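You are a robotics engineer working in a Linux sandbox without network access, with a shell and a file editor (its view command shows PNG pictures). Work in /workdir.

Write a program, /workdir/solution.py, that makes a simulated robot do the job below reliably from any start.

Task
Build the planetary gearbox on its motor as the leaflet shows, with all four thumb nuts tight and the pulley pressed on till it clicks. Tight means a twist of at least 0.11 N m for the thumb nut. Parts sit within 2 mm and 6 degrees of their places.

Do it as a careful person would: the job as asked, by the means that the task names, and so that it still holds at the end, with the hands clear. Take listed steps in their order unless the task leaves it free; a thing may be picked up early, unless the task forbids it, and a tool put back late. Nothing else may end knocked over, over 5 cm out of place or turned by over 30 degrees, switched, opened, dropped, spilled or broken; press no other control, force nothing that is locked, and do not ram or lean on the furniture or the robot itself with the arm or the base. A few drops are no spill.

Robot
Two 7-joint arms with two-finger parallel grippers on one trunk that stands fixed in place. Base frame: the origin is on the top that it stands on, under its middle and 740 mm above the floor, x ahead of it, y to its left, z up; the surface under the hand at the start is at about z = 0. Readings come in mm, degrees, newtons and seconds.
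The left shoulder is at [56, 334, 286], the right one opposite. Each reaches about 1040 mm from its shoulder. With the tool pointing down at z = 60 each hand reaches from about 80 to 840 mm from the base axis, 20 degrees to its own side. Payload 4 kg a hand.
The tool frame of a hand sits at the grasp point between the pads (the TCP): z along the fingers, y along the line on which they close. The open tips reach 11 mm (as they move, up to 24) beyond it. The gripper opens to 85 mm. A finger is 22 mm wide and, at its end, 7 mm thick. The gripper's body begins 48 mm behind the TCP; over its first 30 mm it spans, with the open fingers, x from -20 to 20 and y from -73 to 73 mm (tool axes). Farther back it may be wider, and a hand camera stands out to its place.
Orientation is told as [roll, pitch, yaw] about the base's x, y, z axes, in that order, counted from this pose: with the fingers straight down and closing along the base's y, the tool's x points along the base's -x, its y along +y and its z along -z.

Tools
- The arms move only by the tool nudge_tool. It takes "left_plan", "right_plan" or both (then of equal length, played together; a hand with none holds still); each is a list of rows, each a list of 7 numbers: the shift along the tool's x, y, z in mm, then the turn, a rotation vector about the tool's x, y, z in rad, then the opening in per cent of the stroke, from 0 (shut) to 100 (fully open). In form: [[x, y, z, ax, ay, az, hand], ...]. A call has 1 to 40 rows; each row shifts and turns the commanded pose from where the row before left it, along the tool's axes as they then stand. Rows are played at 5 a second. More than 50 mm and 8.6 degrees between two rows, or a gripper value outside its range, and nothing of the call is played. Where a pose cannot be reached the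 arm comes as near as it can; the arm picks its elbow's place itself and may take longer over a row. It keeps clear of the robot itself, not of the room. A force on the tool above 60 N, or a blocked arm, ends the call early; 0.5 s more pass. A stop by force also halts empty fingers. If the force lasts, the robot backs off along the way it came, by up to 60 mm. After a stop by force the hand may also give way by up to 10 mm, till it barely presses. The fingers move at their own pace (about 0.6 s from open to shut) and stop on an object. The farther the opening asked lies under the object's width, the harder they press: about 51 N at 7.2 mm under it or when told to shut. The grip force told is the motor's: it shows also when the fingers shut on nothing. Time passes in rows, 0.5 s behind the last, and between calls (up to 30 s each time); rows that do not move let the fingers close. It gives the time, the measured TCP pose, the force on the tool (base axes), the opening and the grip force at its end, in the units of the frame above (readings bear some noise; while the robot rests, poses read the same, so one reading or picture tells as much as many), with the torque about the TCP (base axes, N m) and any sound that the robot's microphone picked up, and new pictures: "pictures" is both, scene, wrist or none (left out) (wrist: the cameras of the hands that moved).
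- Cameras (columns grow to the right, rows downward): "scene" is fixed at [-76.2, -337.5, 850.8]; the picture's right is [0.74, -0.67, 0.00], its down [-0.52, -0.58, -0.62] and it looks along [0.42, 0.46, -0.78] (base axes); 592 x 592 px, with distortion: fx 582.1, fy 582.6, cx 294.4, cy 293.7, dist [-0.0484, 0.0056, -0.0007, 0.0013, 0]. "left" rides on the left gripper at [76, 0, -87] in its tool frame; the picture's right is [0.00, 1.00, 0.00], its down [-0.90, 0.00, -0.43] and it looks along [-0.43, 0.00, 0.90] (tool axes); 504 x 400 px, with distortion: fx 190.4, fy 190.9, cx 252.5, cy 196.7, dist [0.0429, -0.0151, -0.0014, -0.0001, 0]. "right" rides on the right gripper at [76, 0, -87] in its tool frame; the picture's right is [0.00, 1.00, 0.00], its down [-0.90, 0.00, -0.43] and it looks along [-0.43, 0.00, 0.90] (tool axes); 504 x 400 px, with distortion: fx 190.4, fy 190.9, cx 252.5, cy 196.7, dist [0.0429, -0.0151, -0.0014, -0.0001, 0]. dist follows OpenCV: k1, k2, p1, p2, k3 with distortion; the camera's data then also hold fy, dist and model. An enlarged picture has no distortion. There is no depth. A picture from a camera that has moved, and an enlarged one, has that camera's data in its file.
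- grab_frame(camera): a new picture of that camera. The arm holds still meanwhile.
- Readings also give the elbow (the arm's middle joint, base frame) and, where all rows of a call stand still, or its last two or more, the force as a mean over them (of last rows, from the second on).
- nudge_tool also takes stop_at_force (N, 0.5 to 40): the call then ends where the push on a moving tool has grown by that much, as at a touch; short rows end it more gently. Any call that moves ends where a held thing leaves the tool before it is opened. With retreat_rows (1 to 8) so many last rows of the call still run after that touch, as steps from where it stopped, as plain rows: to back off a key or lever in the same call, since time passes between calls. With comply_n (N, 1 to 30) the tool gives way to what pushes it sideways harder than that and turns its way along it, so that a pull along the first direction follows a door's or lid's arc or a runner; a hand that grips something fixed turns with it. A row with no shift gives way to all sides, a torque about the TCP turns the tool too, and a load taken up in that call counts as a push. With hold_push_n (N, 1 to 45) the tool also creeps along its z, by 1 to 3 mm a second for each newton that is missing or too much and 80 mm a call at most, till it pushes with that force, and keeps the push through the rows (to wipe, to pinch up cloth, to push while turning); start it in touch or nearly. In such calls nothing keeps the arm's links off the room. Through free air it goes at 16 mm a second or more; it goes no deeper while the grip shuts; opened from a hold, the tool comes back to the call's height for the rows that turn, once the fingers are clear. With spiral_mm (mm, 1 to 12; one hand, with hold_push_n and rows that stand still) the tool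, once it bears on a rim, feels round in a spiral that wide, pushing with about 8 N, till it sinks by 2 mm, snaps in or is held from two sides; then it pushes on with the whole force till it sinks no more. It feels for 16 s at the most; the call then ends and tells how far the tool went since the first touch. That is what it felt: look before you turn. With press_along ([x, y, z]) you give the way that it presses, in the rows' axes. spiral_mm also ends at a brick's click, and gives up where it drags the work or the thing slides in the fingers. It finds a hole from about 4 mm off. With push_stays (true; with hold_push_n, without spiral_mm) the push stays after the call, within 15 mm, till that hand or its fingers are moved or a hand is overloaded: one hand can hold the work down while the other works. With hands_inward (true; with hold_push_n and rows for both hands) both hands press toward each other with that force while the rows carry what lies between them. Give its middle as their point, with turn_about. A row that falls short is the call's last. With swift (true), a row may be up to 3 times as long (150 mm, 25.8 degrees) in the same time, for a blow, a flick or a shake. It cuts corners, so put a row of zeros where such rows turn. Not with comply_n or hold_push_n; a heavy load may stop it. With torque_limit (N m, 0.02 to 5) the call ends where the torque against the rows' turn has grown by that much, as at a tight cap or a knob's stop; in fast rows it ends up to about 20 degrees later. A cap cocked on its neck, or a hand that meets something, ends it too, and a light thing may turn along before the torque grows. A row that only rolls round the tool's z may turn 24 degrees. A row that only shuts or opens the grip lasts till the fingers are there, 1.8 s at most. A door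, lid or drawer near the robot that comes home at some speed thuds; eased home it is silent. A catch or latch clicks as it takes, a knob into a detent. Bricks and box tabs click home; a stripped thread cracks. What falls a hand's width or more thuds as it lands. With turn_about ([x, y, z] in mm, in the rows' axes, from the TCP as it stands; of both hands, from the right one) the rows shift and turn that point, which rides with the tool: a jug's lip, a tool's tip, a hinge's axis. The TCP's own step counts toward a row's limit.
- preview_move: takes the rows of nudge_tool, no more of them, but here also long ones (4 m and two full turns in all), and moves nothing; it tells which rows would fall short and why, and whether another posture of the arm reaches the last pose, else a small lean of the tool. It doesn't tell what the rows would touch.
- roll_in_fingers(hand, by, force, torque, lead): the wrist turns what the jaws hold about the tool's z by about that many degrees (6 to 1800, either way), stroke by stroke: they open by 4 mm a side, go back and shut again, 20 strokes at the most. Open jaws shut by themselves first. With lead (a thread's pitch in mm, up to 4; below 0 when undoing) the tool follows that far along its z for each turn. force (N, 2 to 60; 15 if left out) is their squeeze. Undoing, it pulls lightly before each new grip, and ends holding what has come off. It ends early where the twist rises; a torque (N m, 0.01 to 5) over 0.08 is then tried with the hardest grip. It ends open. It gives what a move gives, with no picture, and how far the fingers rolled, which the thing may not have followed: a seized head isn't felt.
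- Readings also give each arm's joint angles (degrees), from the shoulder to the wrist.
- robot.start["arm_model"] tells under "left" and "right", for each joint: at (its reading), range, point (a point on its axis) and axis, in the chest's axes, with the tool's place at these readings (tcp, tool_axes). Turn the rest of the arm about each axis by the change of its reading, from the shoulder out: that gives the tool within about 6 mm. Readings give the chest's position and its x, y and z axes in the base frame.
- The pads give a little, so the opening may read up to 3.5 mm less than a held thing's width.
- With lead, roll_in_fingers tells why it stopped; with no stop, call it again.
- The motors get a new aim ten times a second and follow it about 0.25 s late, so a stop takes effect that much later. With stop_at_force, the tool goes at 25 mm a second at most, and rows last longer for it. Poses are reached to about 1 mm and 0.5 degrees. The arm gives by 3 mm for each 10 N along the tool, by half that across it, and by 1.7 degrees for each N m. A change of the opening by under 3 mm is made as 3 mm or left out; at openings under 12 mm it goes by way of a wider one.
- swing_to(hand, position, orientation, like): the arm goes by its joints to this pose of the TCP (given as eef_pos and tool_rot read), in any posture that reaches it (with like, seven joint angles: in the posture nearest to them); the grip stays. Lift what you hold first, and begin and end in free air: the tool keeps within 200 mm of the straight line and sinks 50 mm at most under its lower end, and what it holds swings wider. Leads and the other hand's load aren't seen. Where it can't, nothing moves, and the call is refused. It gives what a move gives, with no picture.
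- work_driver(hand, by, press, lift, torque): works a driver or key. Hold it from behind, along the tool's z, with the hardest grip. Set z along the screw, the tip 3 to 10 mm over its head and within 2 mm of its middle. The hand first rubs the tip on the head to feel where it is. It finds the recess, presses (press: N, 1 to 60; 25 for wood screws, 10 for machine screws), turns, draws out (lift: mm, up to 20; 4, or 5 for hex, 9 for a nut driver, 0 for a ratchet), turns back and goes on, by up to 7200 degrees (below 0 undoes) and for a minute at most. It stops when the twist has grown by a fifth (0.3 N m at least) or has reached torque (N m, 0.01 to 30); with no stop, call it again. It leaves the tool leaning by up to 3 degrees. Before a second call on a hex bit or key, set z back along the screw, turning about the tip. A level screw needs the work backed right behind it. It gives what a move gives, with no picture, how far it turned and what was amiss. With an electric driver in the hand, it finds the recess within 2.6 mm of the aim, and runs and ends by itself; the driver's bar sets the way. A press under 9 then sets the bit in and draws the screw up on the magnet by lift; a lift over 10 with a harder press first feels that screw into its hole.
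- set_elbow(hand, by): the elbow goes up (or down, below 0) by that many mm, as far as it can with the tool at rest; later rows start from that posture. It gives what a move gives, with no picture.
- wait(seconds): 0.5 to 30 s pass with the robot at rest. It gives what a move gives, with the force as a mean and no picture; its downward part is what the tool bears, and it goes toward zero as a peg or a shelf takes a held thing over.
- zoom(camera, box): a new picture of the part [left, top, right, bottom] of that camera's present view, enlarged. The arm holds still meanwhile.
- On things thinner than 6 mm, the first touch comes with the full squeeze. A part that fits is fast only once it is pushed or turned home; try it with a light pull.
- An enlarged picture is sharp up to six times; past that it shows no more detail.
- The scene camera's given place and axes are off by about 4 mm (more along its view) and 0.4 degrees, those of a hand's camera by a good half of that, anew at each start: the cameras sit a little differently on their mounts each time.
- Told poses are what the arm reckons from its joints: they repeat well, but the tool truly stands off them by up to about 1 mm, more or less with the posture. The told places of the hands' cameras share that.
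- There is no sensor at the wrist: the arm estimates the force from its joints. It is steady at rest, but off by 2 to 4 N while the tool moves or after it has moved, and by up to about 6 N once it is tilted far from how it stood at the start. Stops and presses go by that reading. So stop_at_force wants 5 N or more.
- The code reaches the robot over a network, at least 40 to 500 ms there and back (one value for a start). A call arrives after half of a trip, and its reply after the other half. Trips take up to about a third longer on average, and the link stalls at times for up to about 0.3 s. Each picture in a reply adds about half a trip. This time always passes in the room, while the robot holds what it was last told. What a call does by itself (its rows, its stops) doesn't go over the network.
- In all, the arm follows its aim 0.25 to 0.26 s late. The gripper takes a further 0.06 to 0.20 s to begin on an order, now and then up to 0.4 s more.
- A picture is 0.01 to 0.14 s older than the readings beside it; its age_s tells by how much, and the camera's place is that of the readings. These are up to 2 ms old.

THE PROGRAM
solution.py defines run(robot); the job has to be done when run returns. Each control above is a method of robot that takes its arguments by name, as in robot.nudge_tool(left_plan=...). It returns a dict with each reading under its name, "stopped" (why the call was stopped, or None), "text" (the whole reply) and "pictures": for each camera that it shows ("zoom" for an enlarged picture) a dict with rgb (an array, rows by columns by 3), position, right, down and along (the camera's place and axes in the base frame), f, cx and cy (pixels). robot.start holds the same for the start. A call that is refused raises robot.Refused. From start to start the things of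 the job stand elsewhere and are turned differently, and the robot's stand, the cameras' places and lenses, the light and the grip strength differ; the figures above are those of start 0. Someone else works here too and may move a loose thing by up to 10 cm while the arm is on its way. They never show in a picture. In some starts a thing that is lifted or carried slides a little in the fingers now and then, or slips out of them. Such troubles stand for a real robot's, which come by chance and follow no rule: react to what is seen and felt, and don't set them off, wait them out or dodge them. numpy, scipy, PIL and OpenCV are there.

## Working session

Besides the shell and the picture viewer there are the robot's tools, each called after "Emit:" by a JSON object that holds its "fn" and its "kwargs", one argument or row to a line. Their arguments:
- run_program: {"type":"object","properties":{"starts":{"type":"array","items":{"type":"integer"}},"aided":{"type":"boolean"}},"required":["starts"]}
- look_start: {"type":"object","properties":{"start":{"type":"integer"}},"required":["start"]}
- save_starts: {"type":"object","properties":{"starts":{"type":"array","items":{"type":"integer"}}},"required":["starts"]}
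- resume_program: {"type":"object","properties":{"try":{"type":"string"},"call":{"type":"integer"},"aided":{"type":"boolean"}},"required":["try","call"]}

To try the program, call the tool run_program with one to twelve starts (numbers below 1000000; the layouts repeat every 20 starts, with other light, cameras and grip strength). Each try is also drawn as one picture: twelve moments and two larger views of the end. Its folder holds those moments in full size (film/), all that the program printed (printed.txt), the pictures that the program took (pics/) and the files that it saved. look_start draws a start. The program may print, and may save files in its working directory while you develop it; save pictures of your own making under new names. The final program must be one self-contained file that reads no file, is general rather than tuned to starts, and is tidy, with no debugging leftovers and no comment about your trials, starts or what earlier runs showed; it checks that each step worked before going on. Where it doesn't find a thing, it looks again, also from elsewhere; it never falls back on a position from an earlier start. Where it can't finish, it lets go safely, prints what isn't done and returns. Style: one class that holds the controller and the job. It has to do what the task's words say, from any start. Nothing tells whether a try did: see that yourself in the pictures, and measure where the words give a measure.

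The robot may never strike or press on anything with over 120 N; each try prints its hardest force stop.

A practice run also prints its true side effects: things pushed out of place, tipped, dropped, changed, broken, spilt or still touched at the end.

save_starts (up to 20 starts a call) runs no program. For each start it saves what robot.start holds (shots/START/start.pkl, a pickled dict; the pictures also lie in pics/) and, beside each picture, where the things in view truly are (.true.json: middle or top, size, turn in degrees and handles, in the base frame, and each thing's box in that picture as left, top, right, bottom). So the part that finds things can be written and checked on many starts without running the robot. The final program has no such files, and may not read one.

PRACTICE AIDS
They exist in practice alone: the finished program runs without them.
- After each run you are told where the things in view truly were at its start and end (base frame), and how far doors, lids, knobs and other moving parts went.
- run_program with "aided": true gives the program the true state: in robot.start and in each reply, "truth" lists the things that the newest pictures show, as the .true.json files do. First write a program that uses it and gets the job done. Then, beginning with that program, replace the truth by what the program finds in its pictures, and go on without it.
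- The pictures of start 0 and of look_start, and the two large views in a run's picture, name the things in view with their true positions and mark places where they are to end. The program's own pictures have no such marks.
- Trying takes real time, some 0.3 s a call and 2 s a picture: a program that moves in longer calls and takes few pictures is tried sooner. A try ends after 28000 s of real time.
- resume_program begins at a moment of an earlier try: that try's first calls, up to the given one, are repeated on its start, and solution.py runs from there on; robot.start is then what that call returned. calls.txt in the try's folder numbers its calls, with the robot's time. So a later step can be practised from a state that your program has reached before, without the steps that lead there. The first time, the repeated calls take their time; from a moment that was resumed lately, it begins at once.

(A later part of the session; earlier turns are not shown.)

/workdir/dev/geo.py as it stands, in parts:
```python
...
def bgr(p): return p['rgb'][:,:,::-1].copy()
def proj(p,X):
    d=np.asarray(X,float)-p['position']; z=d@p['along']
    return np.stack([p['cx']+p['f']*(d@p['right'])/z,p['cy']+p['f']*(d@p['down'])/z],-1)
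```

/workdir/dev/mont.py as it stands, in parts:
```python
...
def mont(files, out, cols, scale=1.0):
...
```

```bash
cd /workdir; ls; ls dev runs; cat dev/base.py; cat dev/geo.py; cat dev/mont.py
```

```text
dev
pics
runs
shots
solution.py
start0
dev:
base.py
cal13l.npy
cal13r.npy
dims.py
fit0.py
geo.py
m.png
mont.py
t1.py
t2.py
t3.py

runs:
002_start4
003_start13
004_start13
005_start13
006_start13
007_start0
007_start11
007_start14
007_start16
007_start17
007_start18
007_start2
007_start4
007_start5
007_start6
007_start8
007_start9
import numpy as np, cv2, pickle, time
from scipy.spatial.transform import Rotation as Rot
np.set_printoptions(precision=2,suppress=True,linewidth=200)
DOWN=np.diag([-1.,1.,-1.])
def rpy(r): return Rot.from_euler('xyz',r,degrees=True).as_matrix()@DOWN
def torpy(R): return Rot.from_matrix(R@DOWN).as_euler('xyz',degrees=True)
def Rz(a): return Rot.from_euler('z',a,degrees=True).as_matrix()
def Ry(a): return Rot.from_euler('y',a,degrees=True).as_matrix()
def wrap(a,p=360): return (a+p/2)%p-p/2
def ik(hand,p,R):
    s=1 if hand=='left' else -1
    v=p-309.5*R[:,2]-[60,330*s,286]; d=np.linalg.norm(v)
    c=(d*d-420.8**2-314.4**2)/(2*420.8*314.4)
    if abs(c)>1: return None
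    q4=np.arccos(c); psi=np.degrees(np.arctan2(v[1],v[0]))
    q2=np.degrees(np.arccos(v[2]/d)-np.arctan2(314.4*np.sin(q4),420.8+314.4*c)); q4=np.degrees(q4)
    a,b,g=Rot.from_matrix((Rz(psi)@Ry(q2+q4)).T@R@Rz(180)).as_euler('ZYZ',degrees=True)
    return np.array([-s*psi,q2,0,q4,s*a,b,s*g])
class H:
    def __init__(s,robot):
        s.r=robot; s.last=robot.start; s.n=0; s.p={}; s.R={}
        for h in('left','right'): s.sync(h)
        s.g={h:min(100,robot.start[h+'_width']/0.85) for h in('left','right')}
        s.t0=time.time()
    def pos(s,h): return np.array(s.last[h+'_eef_pos'],float)
    def sync(s,h):
        s.p[h]=s.pos(h); s.R[h]=rpy(s.last[h+'_tool_rot'])
    def rows(s,h,p,R,g=None,step=40,ang=8):
        p0,R0=s.p[h],s.R[h]
        g=s.g[h] if g is None else g
        rv=Rot.from_matrix(R0.T@R).as_rotvec()
        n=int(max(1,np.ceil(np.linalg.norm(p-p0)/step),np.ceil(np.degrees(np.linalg.norm(rv))/ang)))
        out=[];Rc=R0
        for i in range(n):
            out.append([*map(float,Rc.T@(p-p0)/n),*map(float,rv/n),float(g)])
            Rc=Rc@Rot.from_rotvec(rv/n).as_matrix()
        s.p[h],s.R[h],s.g[h]=np.array(p,float),R,g
        return out
    def go(s,h,p,r=None,g=None,step=40,ang=8,still=0,**k):
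        R=s.R[h] if r is None else (rpy(r) if np.ndim(r)==1 else r)
        rows=s.rows(h,np.array(p,float),R,g,step,ang)
        rows+= [[0,0,0,0,0,0,s.g[h]]]*still
        while rows:
            s.last=s.r.nudge_tool(**{h+'_plan':rows[:40]},**k); rows=rows[40:]
            if s.last['stopped']: break
        s.show(h)
        if s.last['stopped'] or np.linalg.norm(s.pos(h)-s.p[h])>15: s.sync(h)
        return s.last
    def swing(s,h,p,r):
        p=np.array(p,float); R=rpy(r) if np.ndim(r)==1 else r
        q=ik(h,p,R)
        s.last=s.r.swing_to(hand=h,position=p.tolist(),orientation=torpy(R).tolist(),like=np.clip(q,-175,175).tolist())
        s.p[h],s.R[h]=p,R
        print('swing',q.round(0),end=' '); s.show(h)
        if s.last['stopped']: s.sync(h)
    def show(s,h):
        l=s.last
        print('t',l['t'],h[0],'cmd',s.p[h].round(1),'err',(s.pos(h)-s.p[h]).round(1),l[h+'_tool_rot'],'F',l[h+'_contact_force'],'T',l[h+'_wrist_torque'],'w',l[h+'_width'],l[h+'_grip_force'],'J',np.round(l[h+'_joint angles']).astype(int),l['stopped'] or '')
    def shot(s,h,P,r,name):
        R=rpy(s.last[h+'_tool_rot']); d=R.T@(np.array(P,float)-s.pos(h))-[76,0,-87]
        z=d@[-.431,0,.902]; u=252+190.4*d[1]/z; v=197+190.4*(d@[-.902,0,-.431])/z
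        a=190.4*r/z
        o=s.r.zoom(camera=h,box=[int(u-a),int(v-a),int(u+a+1),int(v+a+1)])
        o['tool']=(s.pos(h),R)
        pickle.dump(o,open(name+'.pkl','wb'))
        return o['pictures']['zoom']
import numpy as np, cv2, pickle, json
def cam(s,c='scene'): return pickle.load(open(f'/workdir/shots/{s}/start.pkl','rb'))['pictures'][c]
def ray(p,uv):
    K=np.array([[p['f'],0,p['cx']],[0,p.get('fy',p['f']),p['cy']],[0,0,1.]])
    d=np.array(p.get('dist',np.zeros(5)),float)
    x,y=cv2.undistortPoints(np.array([[uv]],float),K,d)[0,0]
    v=p['along']+x*p['right']+y*p['down']; return p['position'],v/np.linalg.norm(v)
def tri(rays):
    A=sum(np.eye(3)-np.outer(d,d) for o,d in rays); b=sum((np.eye(3)-np.outer(d,d))@o for o,d in rays)
    X=np.linalg.solve(A,b)
    return X,[round(float(np.linalg.norm(np.cross(X-o,d))),2) for o,d in rays]
def onz(r,z):
    o,d=r; return o+d*(z-o[2])/d[2]
def truth(s):
    th={}
    for c in ('scene','left','right'):
        for t in json.load(open(f'/workdir/shots/{s}/pics/000_{c}.true.json'))['things']:
            th[(t['name'],tuple(t['centre']))]=t
    return list(th.values())
def Z(run,n): return pickle.load(open(f'/workdir/runs/{run}/{n}.pkl','rb'))['pictures']['zoom']
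def bgr(p): return p['rgb'][:,:,::-1].copy()
def proj(p,X):
    d=np.asarray(X,float)-p['position']; z=d@p['along']
    return np.stack([p['cx']+p['f']*(d@p['right'])/z,p['cy']+p['f']*(d@p['down'])/z],-1)
import sys, cv2, numpy as np
def mont(files, out, cols, scale=1.0):
    ims=[cv2.imread(f) if isinstance(f,str) else f for f in files]
    ims=[cv2.resize(i,None,fx=scale,fy=scale,interpolation=cv2.INTER_AREA if scale<1 else cv2.INTER_CUBIC) for i in ims]
    h=max(i.shape[0] for i in ims); w=max(i.shape[1] for i in ims)
    rows=(len(ims)+cols-1)//cols
    M=np.zeros((rows*h,cols*w,3),np.uint8)
    for k,i in enumerate(ims):
        M[k//cols*h:k//cols*h+i.shape[0],k%cols*w:k%cols*w+i.shape[1]]=i
    cv2.imwrite(out,M)
if __name__=='__main__':
    mont(sys.argv[4:],sys.argv[1],int(sys.argv[2]),float(sys.argv[3]))
```

```bash
cd /workdir; cat dev/fit0.py; cat dev/dims.py; cat solution.py | tail -40
```

```text
import numpy as np, cv2
from scipy.spatial.transform import Rotation as Rot
from scipy import ndimage
def Rz(a): return Rot.from_euler('z',a,degrees=True).as_matrix()
def polar(r,a): a=np.radians(a); return np.stack([r*np.cos(a),r*np.sin(a)],-1)
def turned(profile,at=(0,0),cut=False):
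    n=int(np.clip(6*max(r for r,z in profile),24,96))
    return cut,[np.c_[polar(r,np.arange(n)*360/n)+at,np.full(n,z)] for r,z in profile]
def prism(outline,z0,z1,cut=False):
    return cut,[np.c_[outline,np.full(len(outline),z)] for z in (z0,z1)]
def slab(hx,hy,r):
    return np.concatenate([polar(r,a+np.linspace(0,90,7))+np.sign(polar(1,a+45))*[hx-r,hy-r] for a in (0,90,180,270)])
def teeth(n,flank,phase=0):
    one=[(r,-np.degrees(w/r)) for r,w in flank]+[(r,np.degrees(w/r)) for r,w in flank[::-1]]
    return np.array([polar(r,a+phase+360*k/n) for k in range(n) for r,a in one])
def build(bodies):
    allp=np.concatenate([r for c,rs in bodies for r in rs])
    low=allp.min(0)-1; dim=np.ceil((allp.max(0)+1-low)/.5).astype(int)
    vox=np.zeros(dim[[2,1,0]],np.uint8); P=[];T=[];I=[];walls=[]
    for b,(cut,rings) in enumerate(bodies):
        for lo,hi in zip(rings,rings[1:]):
            for k in np.flatnonzero((np.arange(dim[2])*.5+low[2]>=lo[0,2]-.01)&(np.arange(dim[2])*.5+low[2]<=hi[0,2]+.01)):
                u=(k*.5+low[2]-lo[0,2])/max(hi[0,2]-lo[0,2],1e-6)
                poly=(lo+(hi-lo)*u-low)[:,:2]/.5
                cv2.fillPoly(vox[k],[np.round(poly*16).astype(np.int32)],int(not cut),shift=4)
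            if hi[0,2]-lo[0,2]>2: walls.append((lo,hi,b,cut))
        for j,r in enumerate(rings):
            d=np.roll(r,-1,0)-r; n=np.maximum(1,np.round(np.linalg.norm(d,axis=1))).astype(int)
            i=np.repeat(np.arange(len(r)),n); u=np.concatenate([(np.arange(m)+.5)/m for m in n])
            P.append(r[i]+d[i]*u[:,None]);T.append(d[i]);I+= [b*10+j]*len(i)
    T=np.concatenate(T)
    return dict(P=np.concatenate(P),T=T/np.linalg.norm(T,axis=1,keepdims=True),I=np.array(I),walls=walls,low=low,vox=ndimage.binary_erosion(vox))
STEP=np.r_[np.arange(.6,8,.6),np.arange(8,80,1.5)]
def hidden(m,P,eye):
    d=eye-P; d/=np.linalg.norm(d,axis=1,keepdims=True)
    k=np.rint((P[:,None]+d[:,None]*STEP[:,None]-m['low'])*2).astype(int)
    k=np.clip(k,0,np.array(m['vox'].shape[::-1])-1)
    return m['vox'][k[...,2],k[...,1],k[...,0]].any(1)
def edges(m,eye):
    P,T,I=[m['P']],[m['T']],[m['I']]
    for lo,hi,b,cut in m['walls']:
        facing=np.einsum('ij,ij->i',np.cross(np.roll(lo,-1,0)-lo,hi-lo),eye-lo)>0
        for i in np.flatnonzero(facing!=np.roll(facing,1)):
            if cut and len(lo)<=96: continue
            L=np.linalg.norm(hi[i]-lo[i]); u=np.arange(.7,L-.5,1.)/L
            P.append(lo[i]+(hi[i]-lo[i])*u[:,None]);T.append(np.tile((hi[i]-lo[i])/L,(len(u),1)));I.append(np.full(len(u),b*10+9))
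    P,T,I=map(np.concatenate,(P,T,I)); k=~hidden(m,P,eye)
    return P[k],T[k],I[k]
def prep(p):
    v=dict(rgb=p['rgb'],R0=np.c_[p['right'],p['down'],p['along']],at0=np.array(p['position']),f=p['f'],c=np.array([p['cx'],p['cy']]))
    v['R0']=Rot.from_matrix(v['R0']).as_matrix(); v['R']=v['R0']; v['at']=v['at0']
    g=cv2.GaussianBlur(np.log(p['rgb'].astype(np.float32)+25),(0,0),1.0)
    gx,gy=cv2.Sobel(g,-1,1,0,scale=1/8),cv2.Sobel(g,-1,0,1,scale=1/8)
    v['J']=np.dstack([(gx*gx).sum(2),(gy*gy).sum(2),(gx*gy).sum(2)])
    return v
def project(v,X):
    d=(X-v['at'])@v['R']; return v['c']+v['f']*d[...,:2]/d[...,2:]
def normals(v,X,T):
    uv=project(v,X); t=project(v,X+.01*T)-uv; t/=np.linalg.norm(t,axis=1,keepdims=True)+1e-12
    return uv,t[:,::-1]*[1,-1]
def search(v,uv,n,L):
    s=np.arange(-L-1,L+1.01,.5); q=(uv[:,None]+n[:,None]*s[:,None]).astype(np.float32)
    J=cv2.remap(v['J'],q[...,0],q[...,1],cv2.INTER_LINEAR)
    a=J[...,0]*n[:,:1]**2+J[...,1]*n[:,1:]**2+2*J[...,2]*n[:,:1]*n[:,1:]
    g=np.sqrt(np.maximum(2*a-J[...,0]-J[...,1],0))
    peak=(g[:,2:-2]>=g[:,1:-3])&(g[:,2:-2]>g[:,3:-1])&(g[:,2:-2]>g[:,:-4])&(g[:,2:-2]>g[:,4:])
    sc=peak*g[:,2:-2]/(g[:,2:-2]+.03)*np.exp(-.5*(s[2:-2]/(.7*L))**2)
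    k=sc.argmax(1)+2; i=np.arange(len(k))
    l,c,r=g[i,k-2],g[i,k],g[i,k+2]
    off=s[k]+np.clip((l-r)/np.minimum(2*(l-2*c+r),-1e-9),-.5,.5)
    return off,np.where(sc.max(1)>0,c**2/(c**2+.02**2),0)
def coarse(v,m,R,t,yaws,reach):
    J=cv2.GaussianBlur(v['J'],(0,0),1.0); den=J[...,0]+J[...,1]+.015**2
    F=cv2.resize(np.dstack([(J[...,0]-J[...,1])/den,2*J[...,2]/den]),None,fx=.5,fy=.5,interpolation=cv2.INTER_AREA)
    depth=(t-v['at'])@v['R'][:,2]; pad=int(reach*v['f']/depth/2)+1
    Fp=cv2.copyMakeBorder(F,pad,pad,pad,pad,cv2.BORDER_CONSTANT); best=(-1,)
    for y in yaws:
        Ry=R@Rz(y); P,T,I=edges(m,(v['at']-t)@Ry); uv,n=normals(v,P@Ry.T+t,T@Ry.T)
        k=np.rint(uv/2-.25).astype(int); ok=(k>=0).all(1)&(k<F.shape[1::-1]).all(1)
        W=np.zeros_like(F); np.add.at(W,(k[ok,1],k[ok,0]),np.c_[n[:,0]**2-n[:,1]**2,2*n[:,0]*n[:,1]][ok])
        S=cv2.matchTemplate(Fp,W,cv2.TM_CCORR)/len(P); _,sc,_,loc=cv2.minMaxLoc(S)
        if sc>best[0]:
            c=P.mean(0)@Ry.T+t; u=project(v,c)+2*(np.array(loc)-pad)
            d=v['R']@np.r_[(u-v['c'])/v['f'],1]; best=(sc,Ry,t+v['at']+d*(c[2]-v['at'][2])/d[2]-c)
    return best
def refine(v,m,R,t,sig=(5,5,5,.001,.001,10),Ls=(6,4,3,2,2)):
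    x=np.zeros(6); sig=np.array(sig)*[1,1,1,*[np.pi/180]*3]
    for L in Ls:
        P,T,I=edges(m,(v['at']-t)@R); X=P@R.T+t; uv,n=normals(v,X,T@R.T); off,w=search(v,uv,n,L)
        d=(X-v['at'])@v['R']; g=np.c_[n,-(n*d[:,:2]).sum(1)/d[:,2]]*v['f']/d[:,2:]@v['R'].T
        A=np.c_[g,np.cross(X-t,g)]; dx=np.zeros(6)
        for it in range(4):
            ww=w/(1+((off-A@dx)/(L/3))**2)/4
            dx=np.linalg.solve(A.T@(A*ww[:,None])+np.diag(sig**-2),A.T@(ww*off)-x/sig**2)
        x+=dx; t=t+dx[:3]; R=Rot.from_rotvec(dx[3:]).as_matrix()@R
    res=off-A@dx
    return R,t,float(np.mean(w*(np.abs(res)<1.2))),dict(P=P,T=T,I=I,uv=uv+n*off[:,None],n=n,w=w,res=res)
def draw(v,m,R,t,scale=2):
    im=cv2.resize(v['rgb'][:,:,::-1],None,fx=scale,fy=scale,interpolation=cv2.INTER_CUBIC)
    im=(255*(im/255.)**.7).astype(np.uint8)
    P,T,I=edges(m,(v['at']-t)@R)
    for u in project(v,P@R.T+t): cv2.circle(im,tuple(np.rint(((u+.5)*scale-.5)*4).astype(int)),4,(255,255,0),-1,shift=2)
    return im
CORN=[(24,24),(-24,24),(-24,-24),(24,-24)]
PINS=polar(15.75,np.array([0,120,240]))
def models():
    return dict(
    motor=[prism(slab(52,30,4),0,3),prism(slab(21,21,4),3,44),prism(slab(30,30,6),44,48),turned([(8,48),(8,53),(7.5,53.5)]),turned([(2.5,53.5),(2.5,68),(1.5,69)])]+[turned([(2.5,48),(2.5,92),(1.2,94)],c) for c in CORN],
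    sun=[prism(teeth(9,[(4.9,.85),(6.6,.85),(8.25,.1)]),0,9.5),turned([(5.5,10),(5.5,16.6),(5.1,17)]),turned([(2.7,0),(2.7,16.4),(3.3,17)],cut=True)],
    planet=[prism(teeth(12,[(7.1,.85),(8.8,.85),(10.5,.1)]),0,9.5),turned([(6.7,10),(6.7,16.6),(6.3,17)]),turned([(2.7,0),(2.7,16.4),(3.3,17)],cut=True)],
    carrier=[turned([(21.5,0),(21.5,5.6),(21.1,6)]),turned([(8.6,0),(8.6,5.6),(9,6)],cut=True)]+[turned([(2.5,6),(2.5,27),(1.5,28)],c) for c in PINS],
    ring=[prism(slab(30,30,6),0,17),turned([(26.5,16),(26.6,17)],cut=True),turned([(23.3,0),(23.3,16)],cut=True)]+[turned([(2.9,0),(2.9,16),(3.8,17)],c,True) for c in CORN],
    plate=[turned([(21.5,0),(21.5,4.7),(21.2,5)]),turned([(4,5),(4,32),(3,33)])]+[turned([(2.9,0),(2.9,5)],c,True) for c in PINS],
    cover=[prism(slab(30,30,6),0,23),turned([(8,12),(8,17)],cut=True),turned([(12.2,17),(12.2,22),(13.2,23)],cut=True)]+[turned([(2.9,0),(2.9,22),(3.8,23)],c,True) for c in CORN],
    bearing=[turned([(12,0),(12,6.7),(11.7,7)]),turned([(10.5,6.9),(10.5,7)]),turned([(6,6.9),(6,7)]),turned([(4.2,0),(4.2,6.7),(4.6,7)],cut=True)],
    nut=[turned([(10,3),(10,12.5),(9.6,13)]),turned([(3.3,3),(3.3,13)],cut=True)],
    pulley=[turned([(13,0),(13,1.5)]),turned([(11.5,1.5),(11.5,17)]),turned([(13,17),(13,18.5)])])
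import sys; sys.path.insert(0,'/workdir/dev')
from geo import Z; from mont import mont; from fit0 import *
import time, pickle
np.set_printoptions(precision=2,suppress=True,linewidth=200)
def setcal(v,cal):
    v['R']=v['R0']@Rot.from_rotvec(cal[3:]).as_matrix(); v['at']=v['at0']+v['R0']@cal[:3]+v.get('e',0)
def bundle(vs,m,R,t,cal,freecal,group=lambda i:i,zsig=.3,vsig=.15,Ls=(6,5,4,3,3,2,2,2),fixed=(),each=None):
    ids=sorted({group(i) for i in set(m['I'])}); D=np.zeros((len(ids),2)); cal=cal.copy(); nv=len(vs)
    for v in vs: v['e']=np.zeros(3)
    t0=t.copy()
    for it,L in enumerate(Ls):
        As=[];bs=[];ws=[];gs=[]
        for j,v in enumerate(vs):
            setcal(v,cal)
            P,T,I=edges(m,(v['at']-t)@R); G=np.array([ids.index(group(i)) if i%10!=9 else -1 for i in I]); out=np.cross(T,[0,0,1.]); cur=G>=0
            P=P+cur[:,None]*(out*D[G,:1]+np.array([0,0,1])*D[G,1:])
            X=P@R.T+t
            vv=v
            if it==0 and each is not None: vv=dict(v,at=v['at']+t-each[j])
            uv,n=normals(vv,X,T@R.T); off,w=search(v,uv,n,L); off=off+((uv-project(v,X))*n).sum(1)
            d=(X-v['at'])@v['R']; gc=np.c_[n,-(n*d[:,:2]).sum(1)/d[:,2]]*v['f']/d[:,2:]; g=gc@v['R'].T
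            A=np.zeros((len(P),10+3*nv+2*len(ids)))
            A[:,:3]=g;A[:,3]=np.cross(X-t,g)[:,2];A[:,4:7]=-gc;A[:,7:10]=-np.cross(d,gc);A[:,10+3*j:13+3*j]=-g
            k=np.flatnonzero(cur); A[k,10+3*nv+2*G[k]]=(g*(out@R.T)).sum(1)[k]; A[k,11+3*nv+2*G[k]]=(g@R[:,2])[k]
            As.append(A);bs.append(off);ws.append(w);gs.append(G)
        A,b,w,G=map(np.concatenate,(As,bs,ws,gs))
        dsig=np.array([[1e-4,1e-4] if (i in fixed or it==0) else [.6,.6] for i in ids])
        sig=np.r_[20,20,zsig,1,np.array([3,3,3,.005,.005,.005])*(1 if freecal else 1e-4),[vsig]*3*nv,dsig.ravel()]
        x=np.r_[0,0,t[2],0,cal if freecal else np.zeros(6),np.concatenate([v['e'] for v in vs]),D.ravel()]
        dx=np.zeros(len(x))
        for k in range(5):
            ww=w/(1+((b-A@dx)/(L/3 if k or it else 99))**2)/4
            Hs=A.T@(A*ww[:,None])+np.diag(sig**-2)
            dx=np.linalg.solve(Hs,A.T@(ww*b)-x/sig**2)
        t=t+dx[:3];R=Rz(np.degrees(dx[3]))@R;cal+=dx[4:10];D+=dx[10+3*nv:].reshape(-1,2)
        for j,v in enumerate(vs): v['e']=v['e']+dx[10+3*j:13+3*j]; setcal(v,cal)
    sd=np.sqrt(np.diag(np.linalg.inv(Hs))); res=b-A@dx
    print(' t',t,'yaw',Rot.from_matrix(R).as_euler('xyz',degrees=True)[2].round(2),'cal',cal[:3],np.degrees(cal[3:]),'sd',sd[4:7],'e',np.array([v['e'] for v in vs]).round(2).tolist())
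        s=G==k
        if s.sum()>15: print('   curve',i,'z',m['P'][m['I']==i][0,2],'n',s.sum(),'q',np.mean(w[s]*(abs(res[s])<1.2)).round(2),'dr,dz',D[k],'+-',sd[10+3*nv+2*k:12+3*nv+2*k])
    return R,t,cal
if __name__=='__main__':
    r='005_start13'; M={k:build(b) for k,b in models().items()}
    vs=[prep(Z(r,f'motor{k}')) for k in range(8)]; each=[]
    for v in vs:
        sc,R,t=coarse(v,M['motor'],Rz(-90),np.array([315,5,0.]),[0],15); R,t,q,c=refine(v,M['motor'],R,t); each.append(t)
    R,t,cal=bundle(vs,M['motor'],R,np.mean(each,0),np.zeros(6),True,group=lambda i:50+i%10 if i>=50 else i,each=each)
    np.save('/workdir/dev/cal13r.npy',cal)
    def go(s,h,p,r=None,g=None,step=40,ang=8,still=0,**k):
        R=s.R[h] if r is None else (rpy(r) if np.ndim(r)==1 else r)
        rows=s.rows(h,np.array(p,float),R,g,step,ang)
        rows+= [[0,0,0,0,0,0,s.g[h]]]*still
        while rows:
            s.last=s.r.nudge_tool(**{h+'_plan':rows[:40]},**k); rows=rows[40:]
            if s.last['stopped']: break
        s.show(h)
        if s.last['stopped'] or np.linalg.norm(s.pos(h)-s.p[h])>15: s.sync(h)
        return s.last
    def swing(s,h,p,r):
        p=np.array(p,float); R=rpy(r) if np.ndim(r)==1 else r
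        q=ik(h,p,R)
        s.last=s.r.swing_to(hand=h,position=p.tolist(),orientation=torpy(R).tolist(),like=np.clip(q,-175,175).tolist())
        s.p[h],s.R[h]=p,R
        print('swing',q.round(0),end=' '); s.show(h)
        if s.last['stopped']: s.sync(h)
    def show(s,h):
        l=s.last
        print('t',l['t'],h[0],'cmd',s.p[h].round(1),'err',(s.pos(h)-s.p[h]).round(1),l[h+'_tool_rot'],'F',l[h+'_contact_force'],'T',l[h+'_wrist_torque'],'w',l[h+'_width'],l[h+'_grip_force'],'J',np.round(l[h+'_joint angles']).astype(int),l['stopped'] or '')
    def shot(s,h,P,r,name):
        R=rpy(s.last[h+'_tool_rot']); d=R.T@(np.array(P,float)-s.pos(h))-[76,0,-87]
        z=d@[-.431,0,.902]; u=252+190.4*d[1]/z; v=197+190.4*(d@[-.902,0,-.431])/z
        a=190.4*r/z
        o=s.r.zoom(camera=h,box=[int(u-a),int(v-a),int(u+a+1),int(v+a+1)])
        o['tool']=(s.pos(h),R)
        pickle.dump(o,open(name+'.pkl','wb'))
        return o['pictures']['zoom']
def run(robot):
    h=H(robot); truth=list(robot.start['truth'])
    order=['right','left'] if h.p['right'][1]>-100 else ['left','right']
    for hand in order:
        h.go(hand,[h.p[hand][0],h.p[hand][1],390])
    for hand in order:
        h.swing(hand,[270,220 if hand=='left' else -220,380],[0,0,180])
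    out=[]
    for hand in order:
        for box in ([252,0,460,163],[60,0,268,163],[252,135,420,267],[92,135,260,267]):
            o=robot.zoom(camera=hand,box=box); out.append((hand,o['pictures']['zoom'])); truth+=o['truth']
    pickle.dump((out,truth),open('survey.pkl','wb'))
```

```bash
cd /workdir/dev; cat > t4.py <<'E'
import pickle,sys
from geo import *; from mont import mont
s=sys.argv[1]
out,truth=pickle.load(open(f'/workdir/runs/007_start{s}/survey.pkl','rb'))
mont([bgr(p) for h,p in out],'m.png',4,0.9)
for h,p in out: print(h,p['f'],p['cx'],p['cy'],p['position'],p['along'], p.keys())
E
python t4.py 0; ls ../start0/pics
```

```text
left 472.9 1.2 474.7 [345.3 219.5 466.6] [-0.4293  0.0019 -0.9032] dict_keys(['position', 'right', 'down', 'along', 'f', 'cx', 'cy', 'age_s', 'rgb'])
left 473.7 465.5 474.6 [345.3 219.5 466.6] [-0.4293  0.0019 -0.9032] dict_keys(['position', 'right', 'down', 'along', 'f', 'cx', 'cy', 'age_s', 'rgb'])
left 574.7 5.6 184.6 [345.3 219.5 466.6] [-0.4293  0.0019 -0.9032] dict_keys(['position', 'right', 'down', 'along', 'f', 'cx', 'cy', 'age_s', 'rgb'])
left 574.7 477.6 184.6 [345.3 219.6 466.6] [-0.4293  0.0019 -0.9032] dict_keys(['position', 'right', 'down', 'along', 'f', 'cx', 'cy', 'age_s', 'rgb'])
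right 472.9 1.2 474.7 [ 346.  -219.6  466.3] [-0.4303 -0.0023 -0.9026] dict_keys(['position', 'right', 'down', 'along', 'f', 'cx', 'cy', 'age_s', 'rgb'])
right 473.7 465.5 474.6 [ 346.  -219.6  466.3] [-0.4302 -0.0023 -0.9027] dict_keys(['position', 'right', 'down', 'along', 'f', 'cx', 'cy', 'age_s', 'rgb'])
right 574.7 5.6 184.6 [ 346.  -219.6  466.3] [-0.4302 -0.0023 -0.9027] dict_keys(['position', 'right', 'down', 'along', 'f', 'cx', 'cy', 'age_s', 'rgb'])
right 574.7 477.6 184.6 [ 346.  -219.6  466.4] [-0.4302 -0.0022 -0.9027] dict_keys(['position', 'right', 'down', 'along', 'f', 'cx', 'cy', 'age_s', 'rgb'])
000_left.json
000_left.png
000_right.json
000_right.png
000_scene.json
000_scene.png
```

View /workdir/dev/m.png

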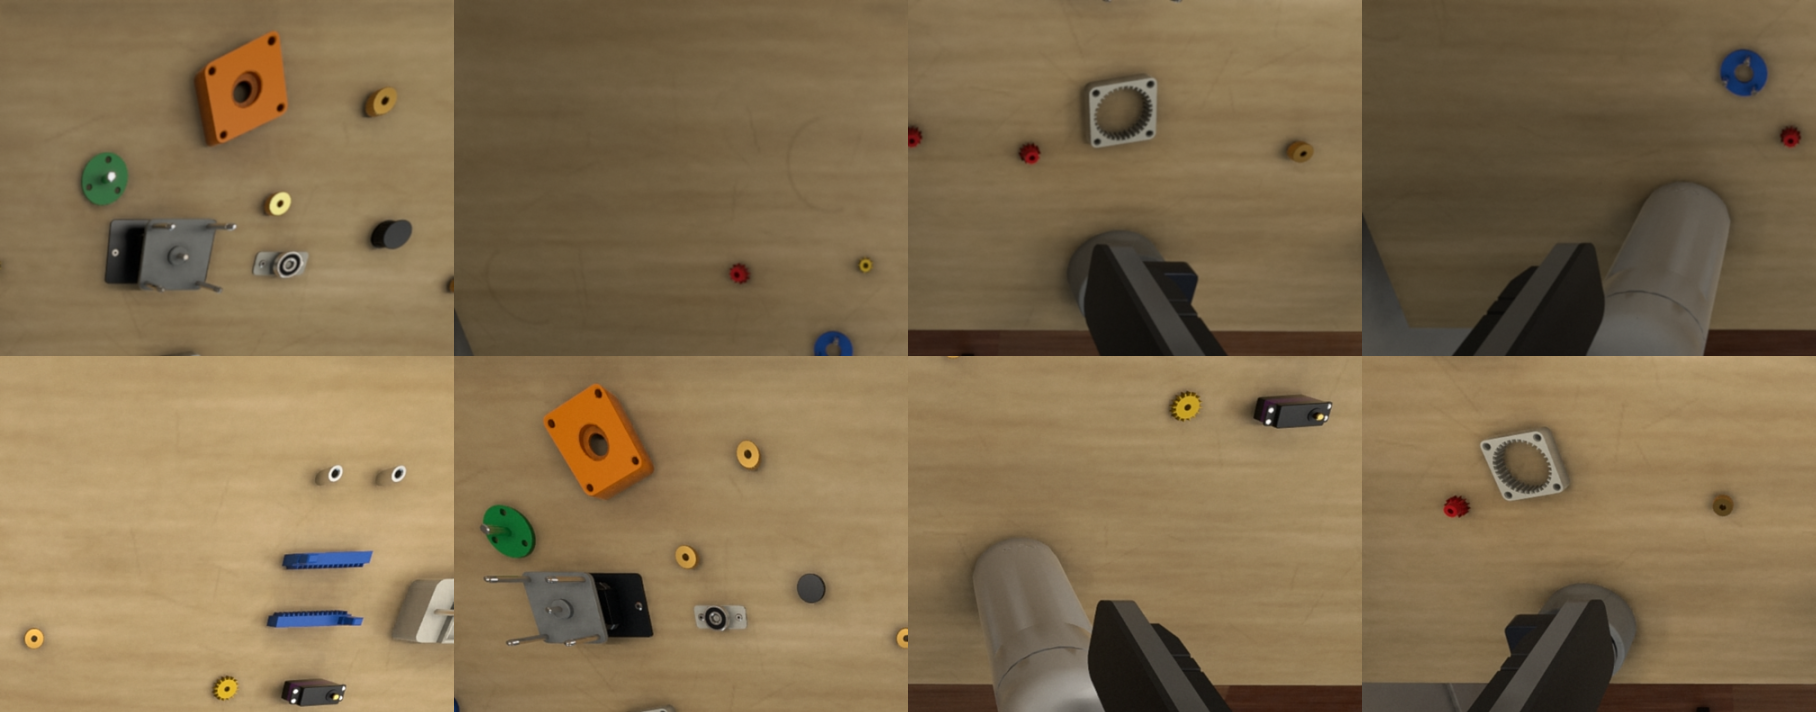

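View /workdir/start0/pics/000_scene.png

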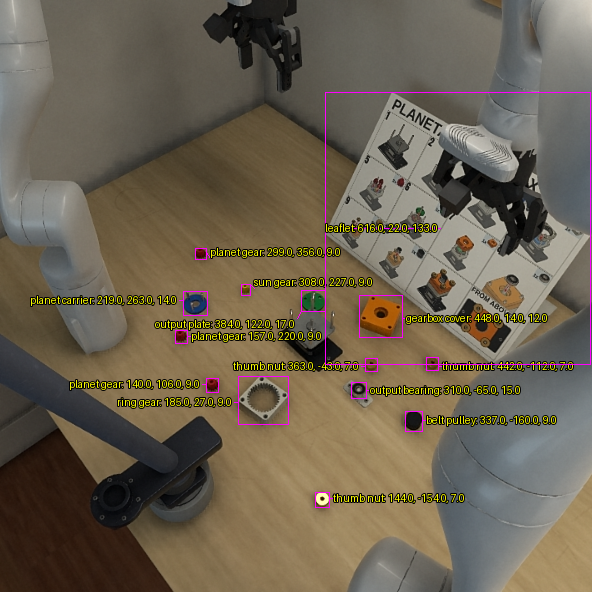

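```bash
cd /workdir/dev; cat > t5.py <<'E'
from geo import *
np.set_printoptions(precision=0,suppress=True,linewidth=200)
names=set()
for s in range(20):
    T=truth(s)
    names|={t['name'] for t in T}
    b=[t for t in T if t['name']=='output bearing']; L=[t for t in T if t['name']=='leaflet']
    job=[t for t in T if t['name'] in('sun gear','planet carrier','ring gear','planet gear','output plate','gearbox cover','thumb nut','belt pulley')]
    near=[]
    for t in job:
        c=np.array(t['centre'][:2]); dl=np.linalg.norm(c-[60,330]); dr=np.linalg.norm(c-[60,-330]); dt=np.linalg.norm(c)
        if min(dl,dr)<180 or dt<150: near.append(f"{t['name'].split()[-1][:4]}{c.round().astype(int).tolist()}:{min(dl,dr,dt):.0f}")
    l=L[0]; a=np.radians(l['yaw']); 
    f=np.array([1,0]) if s!=16 else np.array([.707,-.707])
    foot=np.array(l['centre'][:2])@f-96
    gap=min(foot-np.array(t['centre'][:2])@f-t['size'][0]/2 for t in job)
    print(s,len(job),'bear',np.array(b[0]['centre'][:2]) if b else None,'foot',round(foot),'gap',round(gap),' '.join(near))
print(names); print(T[0])
E
python t5.py
```

```text
0 13 bear [310. -65.] foot 520 gap 42 carr[219, 263]:173 gear[157, 220]:147
1 13 bear [ 310. -115.] foot 491 gap 36 
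2 13 bear [ 310. -115.] foot 512 gap 14 gear[178, 309]:120
3 13 bear [ 310. -215.] foot 512 gap 50 
4 13 bear [260. -65.] foot 463 gap 43 gear[144, 290]:93 gear[233, 298]:176 nut[145, -34]:149
5 13 bear [ 310. -115.] foot 465 gap 35 gear[94, 90]:130 nut[74, -194]:137
6 12 bear [ 310. -315.] foot 514 gap 72 nut[159, -269]:116
7 13 bear [ 310. -165.] foot 520 gap 29 cove[160, -274]:115
8 13 bear [310. -15.] foot 512 gap 38 gear[158, 228]:141 gear[204, 346]:145
9 13 bear [260. -15.] foot 465 gap 54 
10 13 bear [ 310. -115.] foot 513 gap 50 carr[168, 205]:165 nut[202, -287]:148
11 13 bear [260. -65.] foot 447 gap 39 gear[161, 353]:104 gear[109, 216]:124
12 13 bear [ 260. -165.] foot 449 gap 44 carr[174, 266]:131 cove[71, -175]:155
13 13 bear [ 310. -115.] foot 510 gap 40 gear[140, -23]:142
14 13 bear [ 260. -165.] foot 449 gap -30 gear[142, -233]:127 gear[94, 26]:98 nut[137, -48]:145 nut[88, -40]:97 pull[30, -187]:146
15 13 bear [ 310. -215.] foot 498 gap 10 cove[162, -252]:128
16 13 bear [138. -18.] foot 313 gap 38 gear[221, 409]:179 gear[108, 179]:158 nut[86, -198]:135 nut[195, 281]:144 pull[15, -169]:167
17 13 bear [ 260. -115.] foot 455 gap 36 nut[72, -184]:146
18 12 bear [ 260. -165.] foot 463 gap 44 gear[152, 216]:146 plat[97, 82]:127 nut[82, -191]:141 pull[137, -39]:142
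19 13 bear [ 310. -115.] foot 512 gap 32 
{'pinion', 'planet carrier', 'gearbox cover', 'ring gear', 'planet gear', 'output bearing', 'sun gear', 'thumb nut', 'belt pulley', 'spacer', 'output plate', 'leaflet'}
{'name': 'sun gear', 'centre': [368.0, -77.0, 9.0], 'size': [16.0, 16.0, 17.0], 'yaw': -102.0, 'tilt': 0, 'foot_top_z': [0.0, 17.0], 'box': [264, 96, 275, 107]}
```

```bash
cd /workdir/dev; cat > t6.py <<'E'
import pickle,sys,glob
from geo import *; from mont import mont
np.set_printoptions(precision=2,suppress=True,linewidth=200)
rows={}
for d in sorted(glob.glob('/workdir/runs/007_start*')):
    out,T=pickle.load(open(d+'/survey.pkl','rb'))
    T={(t['name'],tuple(t['centre'])):t for t in T}.values()
    for h,p in out:
        g=cv2.GaussianBlur(np.log(p['rgb'].astype(np.float32)+8),(0,0),1)
        ch=np.dstack([g[...,0]-g[...,1],g[...,1]-g[...,2],g.mean(2)])
        for t in T:
            if t['name']=='leaflet': continue
            top={'planet carrier':5.5,'output plate':5.5}.get(t['name'],t['foot_top_z'][1])
            r={'sun gear':4.5,'planet gear':5,'thumb nut':7,'belt pulley':7,'planet carrier':17,'output plate':10,'ring gear':28,'gearbox cover':22,'output bearing':11,'pinion':6}.get(t['name'],3)
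            a=np.linspace(0,6.28,24)
            uv=proj(p,np.c_[t['centre'][0]+r*np.cos(a),t['centre'][1]+r*np.sin(a),np.full(24,top)])
            if uv.min()<10 or uv[:,0].max()>494 or uv[:,1].max()>386: continue
            k=np.rint(uv).astype(int); c=np.median(ch[k[:,1],k[:,0]],0)
            u,v=k.mean(0).astype(int); bg=np.median(ch[max(0,v-80):v+80,max(0,u-80):u+80].reshape(-1,3),0)
            rows.setdefault(t['name'],[]).append(np.r_[c-bg,bg])
for n,r in rows.items():
    r=np.array(r); print(n,len(r)); 
    for q in (0,10,50,90,100): print('   ',q,np.percentile(r,q,axis=0))
E
python t6.py
```

```text
output plate 21
    0 [-1.63  0.15 -0.9   0.09  0.21  4.64]
    10 [-1.59  0.22 -0.85  0.1   0.22  4.65]
    50 [-1.18  0.32 -0.65  0.18  0.31  4.76]
    90 [-0.87  0.41 -0.48  0.2   0.36  4.89]
    100 [-0.7   0.42 -0.33  0.22  0.4   4.9 ]
gearbox cover 18
    0 [ 0.33  0.52 -0.47  0.1   0.21  4.61]
    10 [ 0.36  0.56 -0.28  0.12  0.24  4.63]
    50 [ 0.38  0.77 -0.14  0.19  0.32  4.72]
    90 [ 0.4   1.21 -0.09  0.22  0.36  4.84]
    100 [ 0.42  1.6  -0.08  0.24  0.39  4.96]
output bearing 33
    0 [-0.12 -0.25 -0.7   0.08  0.19  4.67]
    10 [-0.11 -0.23 -0.53  0.09  0.22  4.72]
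    50 [-0.09 -0.21 -0.27  0.17  0.31  4.87]
    90 [-0.08 -0.2   0.02  0.19  0.34  4.96]
    100 [-0.06 -0.17  0.13  0.22  0.37  5.09]
thumb nut 87
    0 [-0.18 -0.11 -0.76  0.08  0.18  4.45]
    10 [-0.03  0.19 -0.5   0.1   0.23  4.68]
    50 [ 0.1   0.37 -0.18  0.17  0.31  4.83]
    90 [0.14 0.42 0.33 0.2  0.36 4.97]
    100 [0.16 0.47 0.54 0.22 0.39 5.09]
belt pulley 24
    0 [-0.21 -0.37 -1.49  0.08  0.18  4.59]
    10 [-0.21 -0.35 -1.45  0.09  0.23  4.66]
    50 [-0.19 -0.33 -1.35  0.18  0.31  4.81]
    90 [-0.14 -0.28 -0.68  0.2   0.35  4.96]
    100 [-0.12 -0.26 -0.54  0.22  0.37  4.98]
sun gear 15
    0 [ 0.01  0.02 -0.35  0.09  0.22  4.62]
    10 [ 0.01  0.32 -0.34  0.11  0.24  4.67]
    50 [ 0.03  0.69 -0.23  0.17  0.31  4.72]
    90 [ 0.05  1.05 -0.06  0.2   0.34  4.88]
    100 [ 0.06  1.07 -0.04  0.22  0.39  4.94]
planet gear 59
    0 [ 0.02 -0.36 -1.16  0.08  0.21  4.53]
    10 [ 0.68 -0.33 -0.93  0.1   0.23  4.57]
    50 [ 1.15 -0.26 -0.69  0.18  0.32  4.75]
    90 [ 1.4  -0.16 -0.37  0.21  0.35  4.88]
    100 [ 1.5   0.   -0.06  0.22  0.39  5.  ]
ring gear 12
    0 [-0.14 -0.23  0.03  0.08  0.2   4.49]
    10 [-0.13 -0.22  0.19  0.11  0.23  4.56]
    50 [-0.13 -0.21  0.27  0.17  0.31  4.66]
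    90 [-0.11 -0.19  0.29  0.18  0.34  4.83]
    100 [-0.11 -0.18  0.33  0.2   0.35  4.92]
planet carrier 19
    0 [-1.   -0.95 -0.64  0.09  0.23  4.51]
    10 [-0.94 -0.94 -0.64  0.13  0.27  4.6 ]
    50 [-0.78 -0.9  -0.58  0.17  0.31  4.71]
    90 [-0.62 -0.84 -0.41  0.2   0.36  4.85]
    100 [-0.5  -0.8  -0.35  0.21  0.38  5.04]
pinion 5
    0 [ 0.03  0.91 -0.3   0.15  0.28  4.77]
    10 [ 0.03  0.93 -0.26  0.15  0.29  4.78]
    50 [ 0.04  1.08 -0.17  0.17  0.3   4.9 ]
    90 [ 0.05  1.22 -0.15  0.18  0.32  5.02]
    100 [ 0.05  1.31 -0.15  0.18  0.32  5.04]
```

```bash
cd /workdir/dev; cat > t7.py <<'E'
import pickle,sys,glob
from geo import *; from mont import mont
ims=[]
for s in sys.argv[1:]:
    out,T=pickle.load(open(f'/workdir/runs/007_start{s}/survey.pkl','rb'))
    X,Y=np.meshgrid(np.arange(600,-80,-2.),np.arange(700,-700,-2.),indexing='ij')
    P=np.dstack([X,Y,0*X+8])
    for hand in('left','right'):
        M=np.zeros(X.shape+(3,),np.uint8)
        for h,p in out:
            if h!=hand: continue
            uv=proj(p,P).astype(np.float32); w=cv2.remap(bgr(p),uv[...,0],uv[...,1],cv2.INTER_LINEAR)
            k=w.max(2)>0; M[k]=w[k]
        ims.append((255*(M/255.)**.7).astype(np.uint8))
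mont(ims,'m.png',2,1)
E
python t7.py 14 16 6
```

```text
(no output)
```

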